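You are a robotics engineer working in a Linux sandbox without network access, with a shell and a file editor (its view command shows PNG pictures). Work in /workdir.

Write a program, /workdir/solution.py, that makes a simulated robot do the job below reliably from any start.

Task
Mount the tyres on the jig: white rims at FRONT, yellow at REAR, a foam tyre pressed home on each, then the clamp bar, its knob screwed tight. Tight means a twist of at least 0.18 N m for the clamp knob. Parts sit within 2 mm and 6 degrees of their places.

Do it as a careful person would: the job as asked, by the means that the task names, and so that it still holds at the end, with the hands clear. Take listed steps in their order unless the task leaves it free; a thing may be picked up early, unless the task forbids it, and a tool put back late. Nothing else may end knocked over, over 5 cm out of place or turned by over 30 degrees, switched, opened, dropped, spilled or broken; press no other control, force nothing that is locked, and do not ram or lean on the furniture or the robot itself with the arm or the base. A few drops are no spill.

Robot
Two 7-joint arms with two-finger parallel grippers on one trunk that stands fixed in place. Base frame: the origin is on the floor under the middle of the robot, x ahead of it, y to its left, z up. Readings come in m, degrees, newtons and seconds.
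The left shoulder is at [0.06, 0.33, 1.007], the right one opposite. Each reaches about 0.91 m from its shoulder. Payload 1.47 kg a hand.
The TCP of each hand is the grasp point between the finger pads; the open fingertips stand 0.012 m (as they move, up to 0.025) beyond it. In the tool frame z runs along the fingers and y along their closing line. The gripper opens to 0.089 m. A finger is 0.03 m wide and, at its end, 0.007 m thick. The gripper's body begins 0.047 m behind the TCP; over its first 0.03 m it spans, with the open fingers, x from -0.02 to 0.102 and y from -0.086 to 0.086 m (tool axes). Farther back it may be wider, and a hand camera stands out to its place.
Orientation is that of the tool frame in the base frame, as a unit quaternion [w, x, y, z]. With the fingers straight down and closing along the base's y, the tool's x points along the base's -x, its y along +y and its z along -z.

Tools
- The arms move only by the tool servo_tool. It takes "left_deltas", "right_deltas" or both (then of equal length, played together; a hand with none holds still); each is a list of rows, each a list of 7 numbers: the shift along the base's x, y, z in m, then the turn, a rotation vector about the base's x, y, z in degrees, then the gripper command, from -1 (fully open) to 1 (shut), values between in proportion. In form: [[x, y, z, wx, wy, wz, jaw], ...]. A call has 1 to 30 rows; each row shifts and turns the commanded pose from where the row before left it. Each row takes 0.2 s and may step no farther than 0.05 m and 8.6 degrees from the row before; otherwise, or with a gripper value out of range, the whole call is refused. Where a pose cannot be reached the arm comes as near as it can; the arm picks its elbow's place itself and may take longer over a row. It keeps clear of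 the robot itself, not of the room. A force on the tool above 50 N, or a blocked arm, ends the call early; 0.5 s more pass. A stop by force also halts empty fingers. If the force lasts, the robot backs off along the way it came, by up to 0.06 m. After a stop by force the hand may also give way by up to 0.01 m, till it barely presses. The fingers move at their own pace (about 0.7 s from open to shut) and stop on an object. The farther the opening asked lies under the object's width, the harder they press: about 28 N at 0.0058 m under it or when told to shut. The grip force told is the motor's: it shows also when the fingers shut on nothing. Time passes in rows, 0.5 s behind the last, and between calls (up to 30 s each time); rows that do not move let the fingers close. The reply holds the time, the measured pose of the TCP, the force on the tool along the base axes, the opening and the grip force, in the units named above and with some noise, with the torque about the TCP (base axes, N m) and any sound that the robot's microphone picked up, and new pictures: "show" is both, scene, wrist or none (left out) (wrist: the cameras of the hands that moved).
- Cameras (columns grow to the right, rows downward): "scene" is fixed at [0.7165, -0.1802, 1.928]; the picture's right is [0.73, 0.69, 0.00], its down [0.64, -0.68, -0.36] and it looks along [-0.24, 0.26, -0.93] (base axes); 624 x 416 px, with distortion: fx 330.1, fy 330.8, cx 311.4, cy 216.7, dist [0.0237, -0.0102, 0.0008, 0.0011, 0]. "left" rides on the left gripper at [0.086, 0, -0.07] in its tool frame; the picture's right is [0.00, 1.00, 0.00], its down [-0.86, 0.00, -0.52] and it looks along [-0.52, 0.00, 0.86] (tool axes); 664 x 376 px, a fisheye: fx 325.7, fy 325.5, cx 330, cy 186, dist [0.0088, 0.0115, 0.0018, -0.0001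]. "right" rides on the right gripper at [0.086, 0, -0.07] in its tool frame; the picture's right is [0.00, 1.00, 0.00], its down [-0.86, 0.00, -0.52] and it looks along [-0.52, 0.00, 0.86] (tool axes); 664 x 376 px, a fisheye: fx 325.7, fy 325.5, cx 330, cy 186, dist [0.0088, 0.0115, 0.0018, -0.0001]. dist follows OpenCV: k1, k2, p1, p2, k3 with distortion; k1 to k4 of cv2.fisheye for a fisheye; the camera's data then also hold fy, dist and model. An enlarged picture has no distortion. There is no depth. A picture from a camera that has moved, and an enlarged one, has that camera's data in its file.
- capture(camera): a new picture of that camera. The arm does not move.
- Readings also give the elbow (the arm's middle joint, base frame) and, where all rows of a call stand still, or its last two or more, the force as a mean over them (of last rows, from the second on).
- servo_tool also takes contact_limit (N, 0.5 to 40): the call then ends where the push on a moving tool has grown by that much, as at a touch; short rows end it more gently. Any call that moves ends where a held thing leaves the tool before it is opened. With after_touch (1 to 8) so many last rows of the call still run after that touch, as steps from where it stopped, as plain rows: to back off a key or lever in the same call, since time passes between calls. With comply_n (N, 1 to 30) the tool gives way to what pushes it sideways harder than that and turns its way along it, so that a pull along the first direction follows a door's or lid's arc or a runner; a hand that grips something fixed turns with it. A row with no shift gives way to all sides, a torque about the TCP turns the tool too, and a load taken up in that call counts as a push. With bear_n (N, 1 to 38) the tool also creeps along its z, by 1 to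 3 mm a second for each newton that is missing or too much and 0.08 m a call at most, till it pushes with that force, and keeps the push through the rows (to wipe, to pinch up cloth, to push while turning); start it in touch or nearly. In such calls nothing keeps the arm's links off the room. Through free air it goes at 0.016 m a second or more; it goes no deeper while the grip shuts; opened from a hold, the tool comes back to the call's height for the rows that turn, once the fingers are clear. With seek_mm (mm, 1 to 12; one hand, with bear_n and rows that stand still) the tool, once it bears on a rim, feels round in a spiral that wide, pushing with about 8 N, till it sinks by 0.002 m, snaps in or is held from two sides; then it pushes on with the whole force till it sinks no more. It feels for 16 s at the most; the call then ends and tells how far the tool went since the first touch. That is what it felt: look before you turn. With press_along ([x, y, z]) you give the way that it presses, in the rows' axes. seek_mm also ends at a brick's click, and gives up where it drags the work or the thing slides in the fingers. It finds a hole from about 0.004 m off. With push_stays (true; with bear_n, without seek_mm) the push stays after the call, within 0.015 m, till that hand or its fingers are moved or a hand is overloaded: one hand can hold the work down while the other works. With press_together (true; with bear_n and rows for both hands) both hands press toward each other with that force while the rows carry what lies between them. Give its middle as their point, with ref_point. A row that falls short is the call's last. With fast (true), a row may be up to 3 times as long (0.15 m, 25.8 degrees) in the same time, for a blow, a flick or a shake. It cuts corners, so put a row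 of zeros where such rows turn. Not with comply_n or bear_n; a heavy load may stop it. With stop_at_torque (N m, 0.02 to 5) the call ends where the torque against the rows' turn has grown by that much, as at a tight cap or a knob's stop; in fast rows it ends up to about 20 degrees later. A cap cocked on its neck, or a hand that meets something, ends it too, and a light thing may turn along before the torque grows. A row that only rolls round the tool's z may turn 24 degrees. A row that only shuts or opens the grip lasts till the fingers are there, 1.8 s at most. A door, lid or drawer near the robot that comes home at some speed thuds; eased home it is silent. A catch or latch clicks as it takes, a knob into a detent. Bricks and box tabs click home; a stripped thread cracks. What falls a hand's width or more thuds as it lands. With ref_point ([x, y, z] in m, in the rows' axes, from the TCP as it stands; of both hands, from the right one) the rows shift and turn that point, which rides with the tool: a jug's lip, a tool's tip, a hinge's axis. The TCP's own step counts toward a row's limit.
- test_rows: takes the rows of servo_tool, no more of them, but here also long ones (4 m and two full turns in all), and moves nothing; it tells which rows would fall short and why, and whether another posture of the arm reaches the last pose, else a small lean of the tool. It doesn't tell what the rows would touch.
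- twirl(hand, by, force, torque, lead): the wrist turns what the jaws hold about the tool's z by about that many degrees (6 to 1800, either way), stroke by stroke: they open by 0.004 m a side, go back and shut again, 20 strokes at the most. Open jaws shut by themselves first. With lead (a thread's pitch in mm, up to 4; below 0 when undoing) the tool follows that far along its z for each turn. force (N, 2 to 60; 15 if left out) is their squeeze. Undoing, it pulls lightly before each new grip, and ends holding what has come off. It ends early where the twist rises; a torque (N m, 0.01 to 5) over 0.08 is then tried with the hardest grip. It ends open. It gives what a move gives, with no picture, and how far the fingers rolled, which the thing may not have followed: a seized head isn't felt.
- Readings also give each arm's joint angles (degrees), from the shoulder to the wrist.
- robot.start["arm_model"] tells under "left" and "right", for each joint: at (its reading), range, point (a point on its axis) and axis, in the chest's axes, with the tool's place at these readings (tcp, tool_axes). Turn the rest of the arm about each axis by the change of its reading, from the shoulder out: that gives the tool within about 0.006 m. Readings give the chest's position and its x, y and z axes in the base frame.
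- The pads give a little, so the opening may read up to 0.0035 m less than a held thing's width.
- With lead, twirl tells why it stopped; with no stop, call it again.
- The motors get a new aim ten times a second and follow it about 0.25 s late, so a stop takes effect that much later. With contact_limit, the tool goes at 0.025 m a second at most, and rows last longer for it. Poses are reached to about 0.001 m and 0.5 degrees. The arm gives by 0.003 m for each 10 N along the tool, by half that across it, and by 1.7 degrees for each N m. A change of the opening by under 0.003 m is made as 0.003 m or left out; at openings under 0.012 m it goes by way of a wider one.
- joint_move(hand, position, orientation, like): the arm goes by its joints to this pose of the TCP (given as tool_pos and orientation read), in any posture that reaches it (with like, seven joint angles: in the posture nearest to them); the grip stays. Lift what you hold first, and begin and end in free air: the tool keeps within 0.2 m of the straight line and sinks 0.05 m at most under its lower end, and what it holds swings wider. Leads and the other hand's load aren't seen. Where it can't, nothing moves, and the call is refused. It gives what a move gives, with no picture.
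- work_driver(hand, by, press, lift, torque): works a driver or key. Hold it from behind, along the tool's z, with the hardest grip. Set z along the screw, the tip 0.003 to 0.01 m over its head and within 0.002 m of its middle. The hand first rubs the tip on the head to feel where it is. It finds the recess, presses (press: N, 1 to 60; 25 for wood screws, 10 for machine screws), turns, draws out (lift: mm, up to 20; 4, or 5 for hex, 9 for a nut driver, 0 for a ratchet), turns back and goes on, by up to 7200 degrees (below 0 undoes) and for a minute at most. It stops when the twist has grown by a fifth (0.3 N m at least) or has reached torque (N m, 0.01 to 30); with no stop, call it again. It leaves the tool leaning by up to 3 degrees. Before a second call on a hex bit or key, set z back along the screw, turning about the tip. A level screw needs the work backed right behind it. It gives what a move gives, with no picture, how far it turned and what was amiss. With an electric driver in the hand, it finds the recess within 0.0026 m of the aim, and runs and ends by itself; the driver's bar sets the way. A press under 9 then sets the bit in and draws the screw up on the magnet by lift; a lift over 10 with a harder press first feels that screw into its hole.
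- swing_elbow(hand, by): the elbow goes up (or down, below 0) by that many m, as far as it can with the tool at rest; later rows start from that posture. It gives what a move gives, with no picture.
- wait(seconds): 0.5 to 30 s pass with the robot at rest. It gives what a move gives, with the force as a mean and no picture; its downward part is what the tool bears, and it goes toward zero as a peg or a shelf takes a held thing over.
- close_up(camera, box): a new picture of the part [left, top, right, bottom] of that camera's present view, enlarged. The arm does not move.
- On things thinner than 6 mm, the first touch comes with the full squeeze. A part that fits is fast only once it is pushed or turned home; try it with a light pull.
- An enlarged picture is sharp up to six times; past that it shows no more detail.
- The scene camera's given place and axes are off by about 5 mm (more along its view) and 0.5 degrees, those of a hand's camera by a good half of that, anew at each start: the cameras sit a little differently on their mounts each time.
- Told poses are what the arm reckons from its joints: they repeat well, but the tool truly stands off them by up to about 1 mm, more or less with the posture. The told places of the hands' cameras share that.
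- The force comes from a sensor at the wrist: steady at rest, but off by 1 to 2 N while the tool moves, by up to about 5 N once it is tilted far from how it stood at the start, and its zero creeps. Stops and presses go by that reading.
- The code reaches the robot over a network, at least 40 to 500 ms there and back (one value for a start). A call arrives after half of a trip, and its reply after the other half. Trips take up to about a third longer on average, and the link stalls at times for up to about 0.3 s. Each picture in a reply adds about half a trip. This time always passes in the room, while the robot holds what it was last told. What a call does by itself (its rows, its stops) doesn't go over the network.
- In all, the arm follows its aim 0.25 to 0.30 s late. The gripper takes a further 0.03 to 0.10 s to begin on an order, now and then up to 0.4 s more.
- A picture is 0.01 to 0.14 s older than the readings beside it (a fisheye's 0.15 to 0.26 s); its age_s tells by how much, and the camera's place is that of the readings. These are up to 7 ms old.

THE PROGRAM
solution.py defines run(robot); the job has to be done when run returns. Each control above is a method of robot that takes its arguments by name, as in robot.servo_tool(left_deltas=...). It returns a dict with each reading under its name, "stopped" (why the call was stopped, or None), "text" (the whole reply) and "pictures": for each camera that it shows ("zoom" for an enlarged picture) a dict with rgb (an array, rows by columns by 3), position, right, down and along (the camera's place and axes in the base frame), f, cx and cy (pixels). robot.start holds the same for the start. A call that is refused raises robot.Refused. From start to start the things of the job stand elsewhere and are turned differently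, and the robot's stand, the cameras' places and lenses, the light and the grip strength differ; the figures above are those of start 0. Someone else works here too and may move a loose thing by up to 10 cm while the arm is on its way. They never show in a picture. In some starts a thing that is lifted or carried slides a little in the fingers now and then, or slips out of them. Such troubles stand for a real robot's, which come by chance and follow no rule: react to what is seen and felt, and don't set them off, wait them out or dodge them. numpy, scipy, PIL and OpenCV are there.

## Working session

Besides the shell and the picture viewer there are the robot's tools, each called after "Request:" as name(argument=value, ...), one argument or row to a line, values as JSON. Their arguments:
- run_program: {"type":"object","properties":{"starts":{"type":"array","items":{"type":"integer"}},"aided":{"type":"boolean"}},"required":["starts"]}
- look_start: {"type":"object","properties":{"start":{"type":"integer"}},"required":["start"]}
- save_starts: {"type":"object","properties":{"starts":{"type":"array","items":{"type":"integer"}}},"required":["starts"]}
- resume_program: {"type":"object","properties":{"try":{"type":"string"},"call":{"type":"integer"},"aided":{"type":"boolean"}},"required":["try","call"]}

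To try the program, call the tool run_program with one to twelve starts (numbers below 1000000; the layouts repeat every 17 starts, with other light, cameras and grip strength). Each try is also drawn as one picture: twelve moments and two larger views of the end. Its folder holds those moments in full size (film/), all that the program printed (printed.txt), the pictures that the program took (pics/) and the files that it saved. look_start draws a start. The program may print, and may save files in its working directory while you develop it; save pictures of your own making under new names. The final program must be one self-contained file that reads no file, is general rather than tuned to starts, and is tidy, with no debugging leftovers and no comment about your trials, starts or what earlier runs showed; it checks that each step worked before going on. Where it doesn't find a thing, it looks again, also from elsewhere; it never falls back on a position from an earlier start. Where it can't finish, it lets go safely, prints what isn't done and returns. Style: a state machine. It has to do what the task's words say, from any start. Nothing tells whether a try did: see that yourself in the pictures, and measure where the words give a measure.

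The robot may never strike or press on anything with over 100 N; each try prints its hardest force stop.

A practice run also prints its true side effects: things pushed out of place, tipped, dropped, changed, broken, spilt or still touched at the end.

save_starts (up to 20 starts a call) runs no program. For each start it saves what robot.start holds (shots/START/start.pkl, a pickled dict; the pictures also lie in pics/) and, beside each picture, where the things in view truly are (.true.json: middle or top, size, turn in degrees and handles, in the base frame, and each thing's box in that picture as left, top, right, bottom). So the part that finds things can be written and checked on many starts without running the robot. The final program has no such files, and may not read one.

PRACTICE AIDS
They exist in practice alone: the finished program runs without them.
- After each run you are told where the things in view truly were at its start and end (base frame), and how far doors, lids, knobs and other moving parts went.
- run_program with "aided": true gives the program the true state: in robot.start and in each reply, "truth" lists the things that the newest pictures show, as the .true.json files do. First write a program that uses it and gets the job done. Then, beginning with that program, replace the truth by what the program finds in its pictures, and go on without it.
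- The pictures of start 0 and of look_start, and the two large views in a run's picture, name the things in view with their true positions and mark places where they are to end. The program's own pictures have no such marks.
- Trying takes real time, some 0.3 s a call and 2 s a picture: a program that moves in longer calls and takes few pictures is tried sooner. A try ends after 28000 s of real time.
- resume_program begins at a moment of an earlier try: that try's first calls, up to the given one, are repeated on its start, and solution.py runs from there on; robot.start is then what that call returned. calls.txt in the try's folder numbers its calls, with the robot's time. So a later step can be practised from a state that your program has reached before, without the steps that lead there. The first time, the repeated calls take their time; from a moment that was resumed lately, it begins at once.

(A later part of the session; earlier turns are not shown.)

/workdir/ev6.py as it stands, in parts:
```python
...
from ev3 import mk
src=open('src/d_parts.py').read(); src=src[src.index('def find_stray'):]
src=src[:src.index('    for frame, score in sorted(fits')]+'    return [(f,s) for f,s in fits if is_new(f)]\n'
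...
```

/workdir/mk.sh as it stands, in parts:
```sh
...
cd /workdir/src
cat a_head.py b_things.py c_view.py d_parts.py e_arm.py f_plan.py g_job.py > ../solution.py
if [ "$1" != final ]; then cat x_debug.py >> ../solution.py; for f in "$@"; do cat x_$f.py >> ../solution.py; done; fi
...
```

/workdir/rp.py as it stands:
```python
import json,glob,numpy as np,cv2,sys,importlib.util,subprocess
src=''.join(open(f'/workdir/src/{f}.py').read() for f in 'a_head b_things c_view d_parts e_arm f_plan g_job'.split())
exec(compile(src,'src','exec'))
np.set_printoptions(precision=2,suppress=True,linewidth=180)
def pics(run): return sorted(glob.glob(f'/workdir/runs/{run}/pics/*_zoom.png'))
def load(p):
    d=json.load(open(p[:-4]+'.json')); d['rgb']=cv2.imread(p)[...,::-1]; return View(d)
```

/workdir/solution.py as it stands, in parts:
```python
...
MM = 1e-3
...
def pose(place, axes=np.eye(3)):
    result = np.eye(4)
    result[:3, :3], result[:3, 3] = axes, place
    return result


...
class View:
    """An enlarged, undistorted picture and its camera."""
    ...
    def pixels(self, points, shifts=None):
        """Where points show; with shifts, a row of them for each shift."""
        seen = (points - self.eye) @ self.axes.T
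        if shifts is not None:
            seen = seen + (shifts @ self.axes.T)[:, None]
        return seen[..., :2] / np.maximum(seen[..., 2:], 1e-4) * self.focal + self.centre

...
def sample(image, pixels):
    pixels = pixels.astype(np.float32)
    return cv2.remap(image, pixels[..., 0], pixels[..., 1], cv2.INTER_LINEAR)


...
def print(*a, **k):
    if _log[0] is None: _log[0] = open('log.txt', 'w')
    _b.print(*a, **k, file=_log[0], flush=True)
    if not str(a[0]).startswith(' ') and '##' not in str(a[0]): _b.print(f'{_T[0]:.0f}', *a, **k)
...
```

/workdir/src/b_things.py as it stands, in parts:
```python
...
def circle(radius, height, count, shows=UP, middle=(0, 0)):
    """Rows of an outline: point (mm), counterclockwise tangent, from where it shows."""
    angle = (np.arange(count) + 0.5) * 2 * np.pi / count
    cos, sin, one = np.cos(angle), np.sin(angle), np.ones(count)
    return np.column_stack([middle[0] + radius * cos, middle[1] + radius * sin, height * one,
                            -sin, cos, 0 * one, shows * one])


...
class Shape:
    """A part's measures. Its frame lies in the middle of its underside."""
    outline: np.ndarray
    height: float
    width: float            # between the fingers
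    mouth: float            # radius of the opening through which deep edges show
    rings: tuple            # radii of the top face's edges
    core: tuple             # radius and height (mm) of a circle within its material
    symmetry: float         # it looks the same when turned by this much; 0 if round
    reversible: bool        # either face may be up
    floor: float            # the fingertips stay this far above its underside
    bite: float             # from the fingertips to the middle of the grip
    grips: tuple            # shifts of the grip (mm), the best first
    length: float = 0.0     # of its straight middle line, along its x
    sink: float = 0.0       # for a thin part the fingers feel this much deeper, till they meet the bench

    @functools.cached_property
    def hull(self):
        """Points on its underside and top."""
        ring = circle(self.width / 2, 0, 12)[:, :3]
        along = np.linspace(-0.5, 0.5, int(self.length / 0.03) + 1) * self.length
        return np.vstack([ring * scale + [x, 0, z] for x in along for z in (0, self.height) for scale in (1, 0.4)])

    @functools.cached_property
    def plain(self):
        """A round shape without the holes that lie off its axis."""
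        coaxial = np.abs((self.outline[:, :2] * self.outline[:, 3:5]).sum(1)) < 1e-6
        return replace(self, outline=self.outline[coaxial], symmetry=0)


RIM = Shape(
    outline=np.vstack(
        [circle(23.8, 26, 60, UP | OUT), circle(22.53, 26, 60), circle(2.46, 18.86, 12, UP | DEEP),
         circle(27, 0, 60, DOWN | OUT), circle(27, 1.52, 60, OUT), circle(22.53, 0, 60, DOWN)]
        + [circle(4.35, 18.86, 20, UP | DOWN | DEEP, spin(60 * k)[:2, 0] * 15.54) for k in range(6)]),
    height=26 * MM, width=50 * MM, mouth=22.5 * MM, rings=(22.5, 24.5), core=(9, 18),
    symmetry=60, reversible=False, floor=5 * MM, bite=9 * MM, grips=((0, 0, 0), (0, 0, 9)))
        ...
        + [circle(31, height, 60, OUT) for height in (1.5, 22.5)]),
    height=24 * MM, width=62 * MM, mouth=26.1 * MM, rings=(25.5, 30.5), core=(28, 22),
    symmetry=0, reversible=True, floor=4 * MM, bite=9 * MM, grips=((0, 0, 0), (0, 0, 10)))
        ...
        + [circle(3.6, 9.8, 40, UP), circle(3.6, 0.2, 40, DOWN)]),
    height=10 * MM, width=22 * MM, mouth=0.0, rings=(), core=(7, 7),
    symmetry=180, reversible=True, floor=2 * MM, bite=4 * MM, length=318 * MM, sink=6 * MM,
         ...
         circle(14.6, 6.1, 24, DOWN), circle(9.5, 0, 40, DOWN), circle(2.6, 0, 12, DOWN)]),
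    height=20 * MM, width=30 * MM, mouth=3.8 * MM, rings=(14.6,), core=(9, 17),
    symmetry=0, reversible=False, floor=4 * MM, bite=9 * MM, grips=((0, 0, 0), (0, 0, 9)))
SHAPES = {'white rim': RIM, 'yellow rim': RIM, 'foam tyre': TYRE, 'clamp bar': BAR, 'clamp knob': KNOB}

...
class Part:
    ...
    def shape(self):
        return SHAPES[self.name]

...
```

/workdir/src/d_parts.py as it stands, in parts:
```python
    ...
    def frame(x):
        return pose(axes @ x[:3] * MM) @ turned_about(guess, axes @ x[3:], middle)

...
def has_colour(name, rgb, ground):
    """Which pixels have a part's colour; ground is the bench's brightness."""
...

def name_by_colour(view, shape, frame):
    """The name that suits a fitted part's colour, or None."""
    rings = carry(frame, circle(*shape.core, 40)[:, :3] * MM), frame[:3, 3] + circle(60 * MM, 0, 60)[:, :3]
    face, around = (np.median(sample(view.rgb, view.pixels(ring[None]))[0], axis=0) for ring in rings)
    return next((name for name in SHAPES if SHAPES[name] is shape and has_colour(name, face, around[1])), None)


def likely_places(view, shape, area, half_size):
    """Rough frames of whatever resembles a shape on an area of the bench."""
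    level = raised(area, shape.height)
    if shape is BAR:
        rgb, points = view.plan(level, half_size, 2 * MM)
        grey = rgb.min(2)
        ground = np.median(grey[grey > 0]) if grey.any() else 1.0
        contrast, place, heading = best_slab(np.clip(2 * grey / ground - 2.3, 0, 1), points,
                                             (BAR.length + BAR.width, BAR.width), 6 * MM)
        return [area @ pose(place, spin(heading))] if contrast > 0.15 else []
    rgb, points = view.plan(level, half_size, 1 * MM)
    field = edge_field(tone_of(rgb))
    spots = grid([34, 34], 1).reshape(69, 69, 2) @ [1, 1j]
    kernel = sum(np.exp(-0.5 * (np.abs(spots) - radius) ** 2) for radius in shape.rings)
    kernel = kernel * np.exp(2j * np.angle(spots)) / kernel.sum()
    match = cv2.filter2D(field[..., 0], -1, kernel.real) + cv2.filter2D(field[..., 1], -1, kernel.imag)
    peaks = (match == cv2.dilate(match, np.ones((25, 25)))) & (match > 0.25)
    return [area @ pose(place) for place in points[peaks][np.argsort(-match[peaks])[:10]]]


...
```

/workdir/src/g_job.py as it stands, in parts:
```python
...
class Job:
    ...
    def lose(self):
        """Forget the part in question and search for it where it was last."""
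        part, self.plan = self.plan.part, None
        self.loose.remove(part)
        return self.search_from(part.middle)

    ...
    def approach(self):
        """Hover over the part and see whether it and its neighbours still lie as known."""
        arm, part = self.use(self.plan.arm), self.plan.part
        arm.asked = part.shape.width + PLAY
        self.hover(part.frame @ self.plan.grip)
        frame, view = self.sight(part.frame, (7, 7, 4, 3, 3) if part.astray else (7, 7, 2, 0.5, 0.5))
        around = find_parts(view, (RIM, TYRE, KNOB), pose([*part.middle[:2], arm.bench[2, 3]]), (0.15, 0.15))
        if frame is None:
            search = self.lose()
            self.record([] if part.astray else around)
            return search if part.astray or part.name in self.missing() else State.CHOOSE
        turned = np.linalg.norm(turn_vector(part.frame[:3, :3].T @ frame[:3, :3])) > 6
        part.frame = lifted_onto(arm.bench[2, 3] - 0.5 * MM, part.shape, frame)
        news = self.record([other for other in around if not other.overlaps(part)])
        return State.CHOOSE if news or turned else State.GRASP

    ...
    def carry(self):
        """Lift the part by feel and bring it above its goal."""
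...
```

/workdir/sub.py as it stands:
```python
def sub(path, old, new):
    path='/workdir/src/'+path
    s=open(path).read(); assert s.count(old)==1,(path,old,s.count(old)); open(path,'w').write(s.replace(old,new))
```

```bash
cd /workdir; cat ev3.py; ls runs/*/drops.pkl | wc -l; ./mk.sh final >/dev/null; cp solution.py /tmp/sol_before.py; python3 - <<'E'
from sub import sub
sub('b_things.py',"core: tuple             # radius and height (mm) of a circle within its material","core: tuple             # radius and height (mm) of circles that show its colour")
sub('b_things.py',"core=(9, 18),","core=((9, 18), (22, 20)),")
sub('b_things.py',"core=(28, 22),","core=((28, 22),),")
sub('b_things.py',"core=(7, 7),","core=((7, 7),),")
sub('b_things.py',"core=(9, 17),","core=((3, 17), (9, 17), (14, 10)),")
sub('b_things.py',"SHAPES = {'white rim': RIM, 'yellow rim': RIM,","SHAPES = {'yellow rim': RIM, 'white rim': RIM,")
s=open('src/d_parts.py').read()
a=s.index('def name_by_colour'); b=s.index('def likely_places')
sub('d_parts.py',s[a:b],'''def name_by_colour(view, shape, frame):
    """The first name that suits a fitted part's colour, or None. Glare may bleach all but its walls."""
    on_part = carry(frame, np.vstack([circle(*ring, 40)[:, :3] for ring in shape.core]) * MM)
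    beside = frame[:3, 3] + circle(60 * MM, 0, 60)[:, :3]
    rgb, around = (sample(view.rgb, view.pixels(points[None]))[0] for points in (on_part, beside))
    for name in SHAPES:
        enough = 0.2 if name in ('yellow rim', 'clamp knob') else 0.45
        if SHAPES[name] is shape and has_colour(name, rgb, np.median(around[:, 1])).mean() > enough:
            return name
    return None


''')
sub('g_job.py',"""        if frame is None:
            search = self.lose()""","""        if frame is None or name_by_colour(view, part.shape, frame) not in (part.name, None):
            search = self.lose()""")
E
./mk.sh final; python3 - <<'E'
from rp import *
import pickle,collections
O=pickle.load(open('/tmp/col.pkl','rb'))
def view(o):
    v=View.__new__(View); v.__dict__.update({k:o[k] for k in ('rgb','eye','axes','focal','centre')}); return v
print(collections.Counter((o['name'],o['kind'],name_by_colour(view(o),SHAPES[o['name']],o['frame'])) for o in O if name_by_colour(view(o),SHAPES[o['name']],o['frame'])!=o['name']))
rng=np.random.default_rng(0)
print(collections.Counter((o['name'],name_by_colour(view(o),SHAPES[o['name']],pose(np.r_[rng.normal(0,.002,2),0])@o['frame'])) for o in O if o['kind']=='survey'))
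E
```

```text
import sys,time; from dv import drops
import solution; from solution import *
from builtins import print
def mk(v):
    V=View.__new__(View); V.__dict__.update(v); return V
if __name__=='__main__':
  solution.print=lambda *a,**k:None; solution._pk=type('x',(),dict(dump=lambda *a:None))
  for pat in sys.argv[1:]:
   D=drops('runs/'+pat.split(':')[0])
   if ':' in pat: D=eval('D['+pat.split(':',1)[1].replace('-',':')+']')
   for d in D:
    V=[mk(v) for v in d['views']]; K=[Part(n,f) for n,f in d['known']]
    T=[t for t in d['truth'] if t['name']==d['name'] and all(np.linalg.norm(np.array(t['centre'])-p.middle)>0.008 for p in K if p.name==d['name'])]
    pt=np.r_[d['point'][:2],d['jig'][2,3]+0.02]
    p=find_stray(V,d['name'],pt,K,pt[2]-0.032)
    near=min([np.linalg.norm(t['centre'][:2]-pt[:2]) for t in T]+[9])
    if p is None: print(d['id'], f'MISS({near*1e3:.0f})' if near<0.16 else '-', end='; ',flush=True); continue
    t=min(T,key=lambda t:np.linalg.norm(p.middle-t['centre'])) if T else dict(centre=np.zeros(3),tilt=0); e=np.linalg.norm(p.middle-t['centre'])*1e3
    print(d['id'],f"{'FALSE '+str(p.middle*1e3) if e>7 else ''}e{e:.0f} t{tilt_of(p.frame):.0f}/{t['tilt']}",end='; ',flush=True)
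27
1482 solution.py
Counter()
Counter({('yellow rim', 'yellow rim'): 135, ('white rim', 'white rim'): 134, ('clamp knob', 'clamp knob'): 79, ('clamp knob', None): 1})
```

```bash
cd /workdir; ls runs/*/drops.pkl | tr '\n' ' ' | sed 's#runs/##g; s#/drops.pkl##g'; mkdir -p /tmp/old; cp /tmp/sol_before.py /tmp/old/solution.py; cp ev3.py /tmp/old/; R="022_start50 022_start52 022_start55 022_start58 027_start67 027_start70 027_start73 027_start74 027_start76 027_start79"; R=$(for r in $R; do [ -f runs/$r/drops.pkl ] && echo $r; done); (OMP_NUM_THREADS=1 PYTHONPATH=/workdir timeout 550 python3 /tmp/old/ev3.py $R > /tmp/o.txt 2>&1 &); OMP_NUM_THREADS=1 timeout 550 python3 ev3.py $R > /tmp/n.txt 2>&1; sleep 15; echo; tr ';' '\n' < /tmp/o.txt > /tmp/o2; tr ';' '\n' < /tmp/n.txt > /tmp/n2; wc -l /tmp/o2 /tmp/n2; diff /tmp/o2 /tmp/n2 | head -40; grep -c -E "MISS|FALSE" /tmp/o2 /tmp/n2
```

```text
021_start34 021_start35 021_start37 021_start39 021_start40 021_start44 022_start50 022_start52 022_start55 022_start58 023_start60 023_start61 023_start63 023_start64 023_start66 023_start67 026_start64 026_start66 026_start67 027_start67 027_start70 027_start73 027_start74 027_start76 027_start79 029_start113 029_start120 
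   8 /tmp/o2
  62 /tmp/n2
  70 total
1,8c1,63
< Traceback (most recent call last):
<   File "/tmp/old/ev3.py", line 1, in <module>
<     import sys,time
<  from dv import drops
<                      ^^^^^^^^^^^^^^^^^^^^
<   File "/workdir/dv.py", line 1, in <module>
<     import pickle,glob,sys,cv2,numpy as np
< ModuleNotFoundError: No module named 'cv2'
---
> 50.0 e2 t0/0
>  50.1 e2 t1/0
>  52.0 e1 t0/0
>  52.1 e1 t1/0
>  52.2 e1 t1/0
>  55.0 e3 t24/23
>  55.1 e3 t0/0
>  55.2 e3 t0/0
>  55.3 e2 t0/0
>  55.4 e3 t1/0
>  55.5 e3 t2/2
>  55.6 e2 t1/0
>  58.0 e1 t1/0
>  58.1 e1 t1/0
>  58.2 e2 t0/0
>  58.3 e3 t2/0
>  58.4 e4 t5/0
>  58.5 e2 t2/0
>  58.6 e5 t14/0
>  58.7 e3 t3/0
>  58.8 e2 t3/0
>  67.0 e3 t1/0
>  67.1 e2 t0/0
>  67.2 e2 t0/180
>  67.3 e2 t1/0
>  70.0 e2 t21/21
>  70.1 e3 t1/0
>  70.2 e3 t3/0
>  70.3 e2 t33/33
>  70.4 e4 t13/0
/tmp/o2:0
/tmp/n2:2
```

```bash
cd /workdir; grep -E "MISS|FALSE" /tmp/n2; R="022_start50 022_start52 022_start55 022_start58 027_start67 027_start70 027_start73 027_start74 027_start76 027_start79"; R2="023_start60 023_start61 023_start63 023_start64 026_start64 026_start66"; export OMP_NUM_THREADS=1; (PYTHONPATH=$PYTHONPATH:/workdir timeout 560 python3 /tmp/old/ev3.py $R $R2 > /tmp/o.txt 2>&1 ) & timeout 560 python3 ev3.py $R2 >> /tmp/n.txt 2>&1; wait; tr ';' '\n' < /tmp/o.txt > /tmp/o2; tr ';' '\n' < /tmp/n.txt > /tmp/n2; wc -l /tmp/o2 /tmp/n2; diff /tmp/o2 /tmp/n2 | head -40; grep -c -E "MISS|FALSE" /tmp/o2 /tmp/n2
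```

```text
 74.1 FALSE [569.11063712 -25.61662681 834.92653964]e1011 t16/0
 74.2 FALSE [541.9948023  -53.00864836 828.17114722]e991 t11/0
  81 /tmp/o2
 153 /tmp/n2
 234 total
81a82,153
>  60.19 -
>  60.20 -
>  60.21 -
>  60.22 -
>  60.23 -
>  60.24 -
>  60.25 -
>  60.26 -
>  60.27 -
>  60.28 -
>  60.29 -
>  60.30 -
>  60.31 -
>  60.32 -
>  60.33 -
>  60.34 -
>  60.35 -
>  60.36 -
>  60.37 -
>  60.38 -
>  60.39 -
>  60.40 -
>  60.41 -
>  60.42 -
>  60.43 -
>  60.44 -
>  60.45 -
>  60.46 -
>  60.47 -
>  60.48 -
>  60.49 -
>  60.50 -
>  60.51 -
>  60.52 -
>  60.53 -
>  61.0 MISS(56)
>  61.1 MISS(63)
>  61.2 e3 t1/0
>  61.3 e3 t3/0
/tmp/o2:2
/tmp/n2:7
```

```bash
cd /workdir; grep -E "MISS|FALSE" /tmp/n2 | tr '\n' ' '; echo; tail -40 /tmp/n2 | tr '\n' ' '; echo; export OMP_NUM_THREADS=1; (PYTHONPATH=$PYTHONPATH:/workdir timeout 560 python3 /tmp/old/ev3.py 023_start61 023_start63 > /tmp/o.txt 2>&1 ) & PYTHONPATH=$PYTHONPATH:/workdir timeout 560 python3 /tmp/old/ev3.py 023_start64 026_start64 026_start66 > /tmp/o3.txt 2>&1; wait; echo OLD; cat /tmp/o.txt /tmp/o3.txt; echo; grep -n "STRAY" runs/027_start74/log.txt | head -5
```

```text
 74.1 FALSE [569.11063712 -25.61662681 834.92653964]e1011 t16/0  74.2 FALSE [541.9948023  -53.00864836 828.17114722]e991 t11/0  61.0 MISS(56)  61.1 MISS(63)  63.2 MISS(146)  63.3 MISS(80)  63.6 MISS(40) 
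 60.52 -  60.53 -  61.0 MISS(56)  61.1 MISS(63)  61.2 e3 t1/0  61.3 e3 t3/0  61.4 e5 t9/0  61.5 e4 t9/0  61.6 e5 t11/0  61.7 e4 t8/0  61.8 e3 t3/0  61.9 e4 t8/0  61.10 e3 t3/0  61.11 e4 t9/0  61.12 e3 t4/0  61.13 e3 t3/0  61.14 e4 t8/0  61.15 e4 t11/0  61.16 e2 t11/11  61.17 -  61.18 -  61.19 -  61.20 -  61.21 -  61.22 -  61.23 -  61.24 -  61.25 -  61.26 -  63.0 e3 t87/90  63.1 -  63.2 MISS(146)  63.3 MISS(80)  63.4 -  63.5 -  63.6 MISS(40)  63.7 -  63.8 -  63.9 -  
OLD
61.0 MISS(56); 61.1 MISS(63); 61.2 e3 t1/0; 61.3 e3 t3/0; 61.4 e5 t9/0; 61.5 e4 t9/0; 61.6 e5 t11/0; 61.7 e4 t8/0; 61.8 e3 t3/0; 61.9 e4 t8/0; 61.10 e3 t3/0; 61.11 e4 t9/0; 61.12 e3 t4/0; 61.13 e3 t3/0; 61.14 e4 t8/0; 61.15 e4 t11/0; 61.16 e2 t11/11; 61.17 -; 61.18 -; 61.19 -; 61.20 -; 61.21 -; 61.22 -; 61.23 -; 61.24 -; 61.25 -; 61.26 -; 63.0 e3 t87/90; 63.1 -; 63.2 MISS(146); 63.3 MISS(80); 63.4 -; 63.5 -; 63.6 MISS(40); 63.7 -; 63.8 -; 63.9 -; 63.10 -; 63.11 -; 63.12 MISS(146); 63.13 -; 63.14 e4 t88/90; 63.15 -; 63.16 -; 63.17 -; 63.18 -; 63.19 -; 63.20 -; 63.21 -; 64.0 e2 t180/180; 64.1 e2 t95/95; 64.2 e2 t0/0; 64.3 e2 t179/180; 64.4 e2 t95/95; 64.5 e2 t1/0; 64.6 e2 t89/90; 64.7 e3 t90/90; 64.8 e5 t90/90; 64.9 e5 t90/90; 64.10 FALSE [681.20305113  16.67383664 834.12721001]e9 t90/90; 64.11 e3 t90/90; 64.12 e4 t90/90; 64.13 e5 t90/90; 64.14 e2 t90/90; 64.15 e5 t90/90; 64.16 e5 t90/90; 64.17 e3 t90/90; 64.18 e3 t90/90; 64.19 FALSE [681.50485735  18.05852654 834.68311637]e8 t90/90; 64.0 e2 t95/95; 64.1 e2 t1/0; 64.2 e2 t180/180; 64.3 e2 t95/95; 64.4 e2 t1/0; 64.5 e4 t3/0; 64.6 e2 t13/12; 66.0 e2 t0/0; 66.1 e5 t9/0; 66.2 e1 t90/90; 66.3 e1 t1/0; 
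227:STRAY foam tyre [527.9  22.8 832.9] t0 [0.79, 0.7, 0.88] [529.  21. 832.] t180
367:STRAY clamp bar [569.1 -25.6 831.3] t16 [0.2, 0.62, 0.38]
379:STRAY clamp bar [542. -53. 825.] t11 [0.9, 0.85, 0.74]
422:STRAY clamp knob [479.1 -26.8 828.3] t178 [0.9, 0.95, 0.76] [479. -29. 830.] t180
445:STRAY clamp knob [533.5 -20.6 833.3] t90 [0.79, 0.67, 0.82] [534. -21. 835.] t90
```

```bash
cd /workdir && cat mk.sh && ls && ls runs | tail -5 && wc -l solution.py && awk 'length>120' solution.py | head
```

```text
#!/bin/bash
cd /workdir/src
cat a_head.py b_things.py c_view.py d_parts.py e_arm.py f_plan.py g_job.py > ../solution.py
if [ "$1" != final ]; then cat x_debug.py >> ../solution.py; for f in "$@"; do cat x_$f.py >> ../solution.py; done; fi
cd .. && python3 -c "import solution" && wc -l solution.py
avg_strip.npy
drops.pkl
dv.py
dv3.py
ev1.py
ev10.py
ev11.py
ev12.py
ev13.py
ev14.py
ev15.py
ev2.py
ev3.py
ev4.py
ev5.py
ev6.py
ev7.py
ev8.py
ev9.py
fitl.py
fitl2.py
geo.py
glyphs.pkl
h1.py
kin.py
lib0.py
lib1.py
log.txt
lv.py
mk.sh
mont.py
mount3.npy
mount3b.npy
obs3.pkl
pic.py
pics
q1.py
q2.py
rp.py
runs
shots
solution.py
src
src_v1
src_v2
st1.py
start0
sub.py
t1.py
t10.py
t11.py
t12.py
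t13.py
t14.py
t15.py
t16.py
t17.py
t18.py
t19.py
t2.py
t20.py
t21.py
t22.py
t23.py
t3.py
t4.py
t5.py
t6.py
t7.py
t8.py
t9.py
v
029_start119
029_start120
029_start121
029_start122
029_start123
1482 solution.py
```

```bash
cd /workdir && sed -n 1,520p solution.py
```

```text
"""Mount four rims, four foam tyres, the clamp bar and its knob on the tyre jig.

Each hand camera is calibrated on the jig's lettering. Every part is then found,
picked up, measured in the fingers against that lettering, lowered by feel and
checked. Lengths are in metres, angles in degrees, poses are 4 x 4 matrices.
"""
import copy
import enum
import functools
import heapq
import itertools
from dataclasses import dataclass, replace

import cv2
import numpy as np
from scipy.fft import fft2, ifft2
from scipy.ndimage import maximum_filter
from scipy.optimize import least_squares
from scipy.spatial.transform import Rotation

MM = 1e-3


class Trouble(Exception):
    """A step did not work."""


# ---------------------------------------------------------------- geometry

def turn(vector):
    return Rotation.from_rotvec(vector, degrees=True).as_matrix()


def turn_vector(matrix):
    return Rotation.from_matrix(matrix).as_rotvec(degrees=True)


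def spin(angle):
    return turn([0, 0, angle])


def wrap(angle, period=360):
    return (angle + period / 2) % period - period / 2


def pose(place, axes=np.eye(3)):
    result = np.eye(4)
    result[:3, :3], result[:3, 3] = axes, place
    return result


def carry(frame, points):
    """Points of a frame, in the frame's parent."""
    return np.asarray(points) @ frame[:3, :3].T + frame[:3, 3]


def raised(frame, height):
    return pose([0, 0, height]) @ frame


def turned_about(frame, vector, point):
    matrix = turn(vector)
    return pose(point - matrix @ point, matrix) @ frame


def between(corners, stride, sweep, pivot=(0, 0, 0)):
    """Poses from corner to corner, in which the point pivot moves along straight lines."""
    for start, end in itertools.pairwise(corners):
        swing = heading_of(end) - heading_of(start)
        rest = turn_vector(start[:3, :3].T @ spin(-swing) @ end[:3, :3])
        origin, way = carry(start, pivot), carry(end, pivot) - carry(start, pivot)
        count = int(max(np.linalg.norm(way) / stride, np.hypot(swing, np.linalg.norm(rest)) / sweep)) + 1
        for share in np.arange(1, count + 1) / count:
            axes = spin(swing * share) @ start[:3, :3] @ turn(rest * share)
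            yield pose(origin + way * share - axes @ pivot, axes)


def heading_of(frame):
    return np.degrees(np.arctan2(frame[1, 0], frame[0, 0]))


def tilt_of(frame):
    return np.degrees(np.arccos(np.clip(frame[2, 2], -1, 1)))


def apart(first, second):
    """Level distance between two poses."""
    return np.linalg.norm(first[:2, 3] - second[:2, 3])


def attitude(heading, lean):
    """Tool axes: the camera stands toward heading and the fingers lean that way."""
    return spin(heading) @ turn([0, -lean, 0]) @ np.diag([1.0, -1.0, -1.0])


def lean_of(tool):
    return np.degrees(np.arctan2(tool[2, 0], -tool[2, 2]))


# ---------------------------------------------------------------- the things

# An edge shows from above, from below or from outside; a deep one only through the part's mouth.
UP, DOWN, OUT, DEEP = 1, 2, 4, 8


def circle(radius, height, count, shows=UP, middle=(0, 0)):
    """Rows of an outline: point (mm), counterclockwise tangent, from where it shows."""
    angle = (np.arange(count) + 0.5) * 2 * np.pi / count
    cos, sin, one = np.cos(angle), np.sin(angle), np.ones(count)
    return np.column_stack([middle[0] + radius * cos, middle[1] + radius * sin, height * one,
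                            -sin, cos, 0 * one, shows * one])


def line(start, end, count, shows):
    rest = np.r_[np.subtract(end, start) / np.linalg.norm(np.subtract(end, start)), shows]
    return np.column_stack([np.linspace(start, end, count), np.tile(rest, (count, 1))])


@dataclass(frozen=True, eq=False)
class Shape:
    """A part's measures. Its frame lies in the middle of its underside."""
    outline: np.ndarray
    height: float
    width: float            # between the fingers
    mouth: float            # radius of the opening through which deep edges show
    rings: tuple            # radii of the top face's edges
    core: tuple             # radius and height (mm) of circles that show its colour
    symmetry: float         # it looks the same when turned by this much; 0 if round
    reversible: bool        # either face may be up
    floor: float            # the fingertips stay this far above its underside
    bite: float             # from the fingertips to the middle of the grip
    grips: tuple            # shifts of the grip (mm), the best first
    length: float = 0.0     # of its straight middle line, along its x
    sink: float = 0.0       # for a thin part the fingers feel this much deeper, till they meet the bench

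    def hull(self):
        """Points on its underside and top."""
        ring = circle(self.width / 2, 0, 12)[:, :3]
        along = np.linspace(-0.5, 0.5, int(self.length / 0.03) + 1) * self.length
        return np.vstack([ring * scale + [x, 0, z] for x in along for z in (0, self.height) for scale in (1, 0.4)])

    def plain(self):
        """A round shape without the holes that lie off its axis."""
        coaxial = np.abs((self.outline[:, :2] * self.outline[:, 3:5]).sum(1)) < 1e-6
        return replace(self, outline=self.outline[coaxial], symmetry=0)


RIM = Shape(
    outline=np.vstack(
        [circle(23.8, 26, 60, UP | OUT), circle(22.53, 26, 60), circle(2.46, 18.86, 12, UP | DEEP),
         circle(27, 0, 60, DOWN | OUT), circle(27, 1.52, 60, OUT), circle(22.53, 0, 60, DOWN)]
        + [circle(4.35, 18.86, 20, UP | DOWN | DEEP, spin(60 * k)[:2, 0] * 15.54) for k in range(6)]),
    height=26 * MM, width=50 * MM, mouth=22.5 * MM, rings=(22.5, 24.5), core=((9, 18), (22, 20)),
    symmetry=60, reversible=False, floor=5 * MM, bite=9 * MM, grips=((0, 0, 0), (0, 0, 9)))
TYRE = Shape(
    outline=np.vstack(
        [circle(radius, height, 60, shows) for radius in (26.16, 29.5) for height, shows in ((24, UP), (0, DOWN))]
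        + [circle(25.14, height, 60, UP | DOWN | DEEP) for height in (1, 23)]
        + [circle(31, height, 60, OUT) for height in (1.5, 22.5)]),
    height=24 * MM, width=62 * MM, mouth=26.1 * MM, rings=(25.5, 30.5), core=((28, 22),),
    symmetry=0, reversible=True, floor=4 * MM, bite=9 * MM, grips=((0, 0, 0), (0, 0, 10)))
BAR = Shape(
    outline=np.vstack(
        [edge for height, face in ((9.9, UP), (0.1, DOWN)) for side in (-1, 1) for edge in (
            line([side * 165, side * 10.95, height], [side * -165, side * 10.95, height], 67, face | OUT),
            line([side * 169.8, side * -7, height], [side * 169.8, side * 7, height], 8, face | OUT),
            circle(3.3, height, 20, face, (side * 162, 0)))]
        + [circle(3.6, 9.8, 40, UP), circle(3.6, 0.2, 40, DOWN)]),
    height=10 * MM, width=22 * MM, mouth=0.0, rings=(), core=((7, 7),),
    symmetry=180, reversible=True, floor=2 * MM, bite=4 * MM, length=318 * MM, sink=6 * MM,
    grips=((0, 0, 0), (30, 0, 0), (-30, 0, 0), (55, 0, 0), (-55, 0, 0)))
KNOB = Shape(
    outline=np.vstack(
        [circle(14.6, 20, 90, UP | OUT), circle(3.78, 20, 24), circle(3.26, 19.47, 24, UP | DEEP),
         circle(14.6, 6.1, 24, DOWN), circle(9.5, 0, 40, DOWN), circle(2.6, 0, 12, DOWN)]),
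    height=20 * MM, width=30 * MM, mouth=3.8 * MM, rings=(14.6,), core=((3, 17), (9, 17), (14, 10)),
    symmetry=0, reversible=False, floor=4 * MM, bite=9 * MM, grips=((0, 0, 0), (0, 0, 9)))
SHAPES = {'yellow rim': RIM, 'white rim': RIM, 'foam tyre': TYRE, 'clamp bar': BAR, 'clamp knob': KNOB}

# The jig's frame lies on its plate at the foot of the stud, with y toward FRONT.
PLATE_SIZE = (340 * MM, 80 * MM)
PLATE_MIDDLE = -4.5 * MM
PLATE_HEIGHT = 12 * MM
STUD_TOP, PIN_TOP, AXLE_TOP, WHEEL_TOP = 49.5 * MM, 39.5 * MM, 22 * MM, 26 * MM
PIN_Y = 162 * MM
PEGS = {'FRONT outer': 124.3 * MM, 'FRONT inner': 46.1 * MM,
        'REAR inner': -46.1 * MM, 'REAR outer': -124.3 * MM}
THREAD_PITCH, THREAD_LENGTH = 1 * MM, 6 * MM
# The lettering. Each letter is one stroke through points (right, up) of a grid round its middle.
STROKES = {'A': (-7, -8, 0, 9, 7, -8, 5, -3, -5, -3),
           'E': (6, 8, -6, 8, -6, 0, 5, 0, -6, 0, -6, -8, 7, -8),
           'F': (6, 8, -5, 8, -5, -8, -5, -1, 6, -1),
           'G': (6, 6, 3, 8, -4, 8, -8, 3, -7, -4, -3, -8, 3, -8, 7, -5, 7, -1, 2, -1),
           'I': (0, -8, 0, 8),
           'J': (0, 8, 4, 8, 4, -6, 1, -8, -1, -8, -5, -6),
           'N': (-6, -8, -6, 8, 6, -8, 6, 8),
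           'O': (-4, 8, 4, 8, 8, 3, 8, -3, 4, -8, -4, -8, -8, -3, -8, 3, -4, 8),
           'R': (-6, -8, -6, 8, 4, 8, 8, 4, 4, -1, -6, -1, 2, -1, 7, -8),
           'T': (-7, 8, 7, 8, 0, 8, 0, -8),
           'Y': (-6, 9, 0, -1, 0, -8, 0, -1, 6, 9)}
# Each word with its grid's unit, its x and the y of each letter (mm).
WORDS = (('FRONT', 0.5, -37.93, (105.44, 96.17, 85.57, 75.24, 65.77)),
         ('TYREJIG', 0.38, -38.44, (20.39, 13.98, 6.85, -0.40, -9.31, -13.90, -19.17)),
         ('REAR', 0.5, -37.93, (-69.82, -79.85, -89.72, -99.74)))
LETTERS = [(letter, unit * MM, np.array([x, y, 0]) * MM) for word, unit, x, ys in WORDS for letter, y in zip(word, ys)]
LETTER_POINTS = np.array([middle for _, _, middle in LETTERS])
LETTER_ROW = np.array([-38 * MM, 0, 0])
BENCH_HEIGHT = 0.82     # only to rectify the first pictures; the calibration measures it


def lifted_onto(floor, shape, frame):
    """A part's frame, raised as far as the part would reach under the floor."""
    return raised(frame, max(0, floor - carry(frame, shape.hull)[:, 2].min()))


@dataclass(eq=False)
class Part:
    name: str
    frame: np.ndarray
    astray: bool = False    # it has been handled or searched for, and may lie anyhow

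    @property
    def shape(self):
        return SHAPES[self.name]

    @property
    def middle(self):
        return carry(self.frame, [0, 0, self.shape.height / 2])

    @property
    def top(self):
        return carry(self.frame, self.shape.hull)[:, 2].max()

    @property
    def bottom(self):
        return 2 * self.middle[2] - self.top

    def overlaps(self, other):
        return np.linalg.norm((self.middle - other.middle)[:2]) < 0.35 * (self.shape.width + other.shape.width)


# ---------------------------------------------------------------- pictures

class View:
    """An enlarged, undistorted picture and its camera."""

    def __init__(self, picture):
        self.rgb = np.ascontiguousarray(picture['rgb'])
        self.eye = np.array(picture['position'], float)
        self.axes = Rotation.from_matrix([picture[k] for k in ('right', 'down', 'along')]).as_matrix()
        self.focal = np.array([picture['f'], picture.get('fy', picture['f'])])
        self.centre = np.array([picture['cx'], picture['cy']]) - 0.5

    def corrected(self, mount):
        """The same view with the camera shifted (mm) and turned in its own axes."""
        view = copy.copy(self)
        view.eye = self.eye + self.axes.T @ mount[:3] * MM
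        view.axes = turn(mount[3:]) @ self.axes
        return view

    def pixels(self, points, shifts=None):
        """Where points show; with shifts, a row of them for each shift."""
        seen = (points - self.eye) @ self.axes.T
        if shifts is not None:
            seen = seen + (shifts @ self.axes.T)[:, None]
        return seen[..., :2] / np.maximum(seen[..., 2:], 1e-4) * self.focal + self.centre

    def shows(self, pixels, margin=3):
        return ((pixels > margin) & (pixels < np.array(self.rgb.shape[1::-1]) - margin)).all(-1)

    def on_level(self, pixels, height):
        slope = (pixels - self.centre) / self.focal
        rays = np.concatenate([slope, np.ones_like(slope[..., :1])], -1) @ self.axes
        return self.eye + rays * (height - self.eye[2]) / rays[..., 2:]

    def pixel_size(self, point):
        return max((point - self.eye) @ self.axes[2], 0.02) / self.focal[0]

    def plan(self, frame, half_size, cell):
        """The picture laid onto the plane of a frame, and the frame's points for its cells."""
        x, y = np.meshgrid(*[np.arange(-half, half, cell) for half in half_size])
        points = np.dstack([x, y, np.zeros_like(x)])
        blur = max(0.4 * cell / self.pixel_size(frame[:3, 3]), 0.3)
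        smooth = cv2.GaussianBlur(self.rgb.astype(np.float32), (0, 0), blur)
        return sample(smooth, self.pixels(carry(frame, points))), points

    def tone(self):
        return tone_of(self.rgb)

    def edges(self):
        return edge_field(self.tone)

    def blurred_edges(self, blur):
        return cv2.GaussianBlur(self.edges, (0, 0), blur)


def sample(image, pixels):
    pixels = pixels.astype(np.float32)
    return cv2.remap(image, pixels[..., 0], pixels[..., 1], cv2.INTER_LINEAR)


def tone_of(rgb):
    return cv2.GaussianBlur(np.sqrt(rgb.astype(np.float32) + 4), (0, 0), 0.8)


def edge_field(tone):
    """Each pixel's edge normal as a doubled angle; clear edges have length 1, faint or not."""
    across, down = cv2.Sobel(tone, -1, 1, 0), cv2.Sobel(tone, -1, 0, 1)
    energy = (across ** 2 + down ** 2).sum(2)
    grain = np.median(energy[energy > 1e-6]) if (energy > 1e-6).any() else 1.0
    field = np.dstack([(across ** 2 - down ** 2).sum(2), (2 * across * down).sum(2)])
    return (field / (energy + 4 * grain)[..., None]).astype(np.float32)


def best_slab(field, points, size, flank):
    """Where a map is high on an oblong and low all round it: (contrast, place, heading)."""
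    cell = points[0, 1, 0] - points[0, 0, 0]
    length, width, flank = (int(round(x / cell)) | 1 for x in (*size, flank))
    rows, columns = field.shape
    side = int(np.hypot(rows, columns))
    best = (-np.inf, None, 0)
    for heading in np.arange(-90, 90, 1.5):
        warp = cv2.getRotationMatrix2D((columns / 2, rows / 2), heading, 1)
        warp[:, 2] += (side - columns) / 2, (side - rows) / 2
        level = cv2.warpAffine(field, warp, (side, side))
        thirds = cv2.blur(level, (length // 3 | 1, width))
        inside = np.minimum.reduce([np.roll(thirds, k * (length // 3), 1) for k in (-1, 0, 1)])
        sides, ends = cv2.blur(level, (length, flank)), cv2.blur(level, (flank, width))
        sides = np.maximum(*[np.roll(sides, k * ((width + flank) // 2), 0) for k in (-1, 1)])
        ends = sum(np.roll(ends, k * ((length + flank) // 2), 1) for k in (-1, 1))
        _, contrast, _, at = cv2.minMaxLoc(inside - sides - 0.1 * ends)
        if contrast > best[0]:
            cells = cv2.invertAffineTransform(warp) @ [*at, 1]
            best = (contrast, points[0, 0] + np.r_[cells * cell, 0], heading)
    return best


# ---------------------------------------------------------------- finding the jig

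def spot_jig(view):
    """The rough frame of the blue plate, or None."""
    level = pose(view.on_level(np.array(view.rgb.shape[1::-1]) / 2, BENCH_HEIGHT + PLATE_HEIGHT))
    rgb, points = view.plan(level, (0.55, 0.55), 3 * MM)
    blue = rgb[..., 2] - rgb[..., 0] / 2
    contrast, place, heading = best_slab(np.clip(blue / 70 - 1, 0, 1), points, PLATE_SIZE, 15 * MM)
    if contrast < 0.25:
        return None
    return pose(carry(level, place), spin(wrap(heading - 90, 180))) @ pose([-PLATE_MIDDLE, 0, 0])


@functools.cache
def letter_image(index, cell):
    """A letter with the edges of its neighbours, as it shows on the plate's plane."""
    _, unit, middle = LETTERS[index]
    half = int(11 * unit / cell)
    image = np.zeros((2 * half + 1,) * 2, np.float32)
    for letter, unit, place in LETTERS:
        stroke = np.reshape(STROKES[letter], (-1, 2))[:, ::-1] * [unit, -unit] + (place - middle)[:2]
        cv2.polylines(image, [np.round(stroke / cell).astype(np.int32) + half], False, 1, round(4.2 * unit / cell))
    return cv2.GaussianBlur(image, (0, 0), 0.4 * MM / cell)


def read_letters(view, jig, slack):
    """The letters seen within slack of their expected places: (indices, pixels)."""
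    cell, letter, places = 0.15 * MM, [], np.zeros((0, 3))
    for index, middle in enumerate(LETTER_POINTS):
        image = letter_image(index, cell)
        half = len(image) // 2
        rgb, points = view.plan(jig @ pose(middle), [slack + half * cell] * 2, cell)
        match = cv2.matchTemplate(rgb[..., 0], image, cv2.TM_CCOEFF_NORMED)
        peaks = (match == maximum_filter(match, 21)) & (match > 0.7) & (match < 1)
        found = middle + points[half:-half, half:-half][peaks][np.argsort(-match[peaks])[:3]]
        letter, places = letter + [index] * len(found), np.vstack([places, found])
    letter = np.array(letter, int)
    # Any two matches fix a shift, turn and scale; keep the one that most others agree with.
    seen, known = places @ [1, 1j, 0], LETTER_POINTS[letter] @ [1, 1j, 0]
    first, second = np.nonzero(letter[:, None] < letter)
    factor = (seen[second] - seen[first]) / (known[second] - known[first])
    agree = np.abs(seen[first, None] + factor[:, None] * (known - known[first, None]) - seen) < 0.6 * MM
    agree &= (np.abs(factor - 1) < 0.15)[:, None]
    chosen = agree[agree.sum(1).argmax()] if agree.any() else []
    return letter[chosen], view.pixels(carry(jig, places[chosen]))


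def fit_jig(readings, jig, leeway, mount_leeway=1e-3):
    """The jig's frame and the camera's mounting error that explain the letters read.

    readings: (view, indices, pixels); leeway: how far (mm) the jig may lie from its guess.
    """
    def frame(x):
        return pose(jig[:3, 3] + x[:3] * MM, spin(x[3]) @ jig[:3, :3])

    def misses(x):
        places = carry(frame(x), LETTER_POINTS)
        return np.concatenate([(view.corrected(x[4:]).on_level(pixels, places[0, 2])
                                - places[letters])[:, :2].ravel() / MM
                               for view, letters, pixels in readings])

    spread = np.r_[leeway * np.array([1, 1, 0.7, 0.2]), mount_leeway * np.array([1, 1, 1, 0.1, 0.1, 0.1])]
    x = least_squares(lambda x: np.r_[misses(x * spread) / 0.2, x], np.zeros(10), loss='soft_l1').x * spread
    return frame(x), x[4:], np.median(np.abs(misses(x)))


# ---------------------------------------------------------------- finding the parts

WELL_SEEN = 0.7     # support that proves a part to be there
STILL_SEEN = 0.55   # that which confirms one that is expected
SEEN_BY_ALL = 0.5   # and that which proves one if it is reached from three sides


def outline_seen(view, shape, frame):
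    """The outline's points that the camera can see (part's frame), their pixels and edge normals."""
    points, tangents, shows = shape.outline[:, :3] * MM, shape.outline[:, 3:6], shape.outline[:, 6].astype(int)
    sight = carry(np.linalg.inv(frame), view.eye) - points
    above = sight[:, 2] > 0
    crossing = points + sight * ((shape.height * above - points[:, 2]) / (sight[:, 2] + 1e-12))[:, None]
    outside = sight[:, 0] * tangents[:, 1] > sight[:, 1] * tangents[:, 0]
    pixels = view.pixels(carry(frame, points))
    visible = (view.shows(pixels) & (shows & (np.where(above, UP, DOWN) | outside * OUT) > 0)
               & ((shows & DEEP == 0) | (np.linalg.norm(crossing[:, :2], axis=1) < shape.mouth - 0.4 * MM)))
    along = view.pixels(carry(frame, points + tangents * 0.1 * MM)) - pixels
    normals = along[:, ::-1] * [1, -1] / (np.linalg.norm(along, axis=1, keepdims=True) + 1e-9)
    return points[visible], pixels[visible], normals[visible]


def doubled(normals):
    return np.column_stack([normals[:, 0] ** 2 - normals[:, 1] ** 2, 2 * normals.prod(1)])


def support(view, field, shape, frame, shifts=np.zeros((1, 3))):
    """For each shift of the part, how well the picture's edges bear its outline out (1 at best)."""
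    points, _, normals = outline_seen(view, shape, frame)
    if len(points) < 0.15 * len(shape.outline):
        return np.zeros(len(shifts))
    found = sample(field, view.pixels(carry(frame, points), shifts))
    return found.reshape(len(shifts), -1) @ doubled(normals).astype(np.float32).ravel() / len(points)


def nearest_edges(view, pixels, normals, window):
    """For each outline pixel the likeliest edge along its normal, and whether there is one."""
    offsets = np.arange(-window - 1, window + 1.01, 0.5)
    profile = sample(view.tone, pixels[:, None] + normals[:, None] * offsets[:, None])
    slope = np.linalg.norm(profile[:, 2:] - profile[:, :-2], axis=2)
    before, at, after = slope[:, :-2], slope[:, 1:-1], slope[:, 2:]
    merit = np.sqrt(at) * np.exp(-0.5 * (offsets[2:-2] / (0.6 * window)) ** 2)
    merit *= (at > before) & (at >= after) & (at > 0.1)
    exact = offsets[2:-2] + 0.25 * (before - after) / np.minimum(before - 2 * at + after, -1e-6)
    best = exact[np.arange(len(pixels)), merit.argmax(1)]
    return pixels + normals * best[:, None], merit.max(1) > 0


def grid(spans, steps):
    """All points, steps apart, of a box round zero."""
    sides = [np.arange(-(span // step), span // step + 1) * step for span, step in np.broadcast(spans, steps)]
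    return np.stack(np.meshgrid(*sides), -1).reshape(-1, len(sides))


def locate(views, shape, guess, leeway, heading=0.0):
    """Fit a part to pictures: (frame, support).

    leeway: how far it may be off its guess along (mm) and about its own axes, turned to face heading.
    That about its z follows from its shape.
    """
    facing = spin(heading - heading_of(guess))
    axes, middle = guess[:3, :3] @ facing, carry(guess, [0, 0, shape.height / 2])
    leeway = np.r_[leeway, 3 if shape.length else shape.symmetry / 2 + 1e-3]
    spread = np.mean(((shape.outline[:, :3] - [0, 0, shape.height / 2 / MM]) @ facing) ** 2, axis=0)
    per_mm = np.r_[1, 1, 1, np.degrees(1.6 / np.sqrt(spread.sum() - spread))]
    pixel = views[0].pixel_size(middle) / MM
    finest = max(0.8, 1.5 * pixel)

    def frame(x):
        return pose(axes @ x[:3] * MM) @ turned_about(guess, axes @ x[3:], middle)

    def candidates(x, spans, count):
        """The best places on a grid; where that has to be coarse, each is searched again more finely."""
        step = finest
        while np.prod(2 * (spans // (step * per_mm)) + 1) > 12000:
            step *= 1.2
        shifts, turns = x[:3] + grid(spans[:3], step), x[3:] + grid(spans[3:], step * per_mm[3:])
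        fields = [view.blurred_edges(round(0.5 * step / pixel, 1)) for view in views]
        scores = np.array([sum(support(view, field, shape, frame(np.r_[0, 0, 0, t]), shifts @ axes.T * MM)
                               for view, field in zip(views, fields)) for t in turns])
        for _ in range(count):
            t, s = np.unravel_index(scores.argmax(), scores.shape)
            scores[:, np.linalg.norm(shifts - shifts[s], axis=1) < 1.9 * step] = -np.inf
            x = np.r_[shifts[s], turns[t]]
            yield from [x] if step == finest else candidates(x, np.minimum(spans, 0.85 * step * per_mm), 1)

    def refined(x):
        for window in (4, 3, 2, 2):
            matches = []
            for view in views:
                points, pixels, normals = outline_seen(view, shape, frame(x))
                if len(points):
                    edges, found = nearest_edges(view, pixels, normals, window)
                    matches.append((view, points[found], edges[found], normals[found]))

            def misses(x):
                tried = frame(x)
                off = np.concatenate([[], *(((view.pixels(carry(tried, points)) - edges) * normals).sum(1)
                                            for view, points, edges, normals in matches)]) * 5 / window
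                return np.r_[np.sign(off) * np.sqrt(np.log1p(off ** 2)), x / leeway]

            x = least_squares(misses, x, max_nfev=8).x
        return frame(x), np.mean([support(view, view.edges, shape, frame(x)) for view in views])

    return max(map(refined, candidates(np.zeros(6), leeway, 3)), key=lambda fit: fit[1])


def has_colour(name, rgb, ground):
    """Which pixels have a part's colour; ground is the bench's brightness."""
    red, green, blue = np.moveaxis(rgb, -1, 0)
    if name == 'yellow rim':
        return blue < 0.72 * np.minimum(red, green)
```

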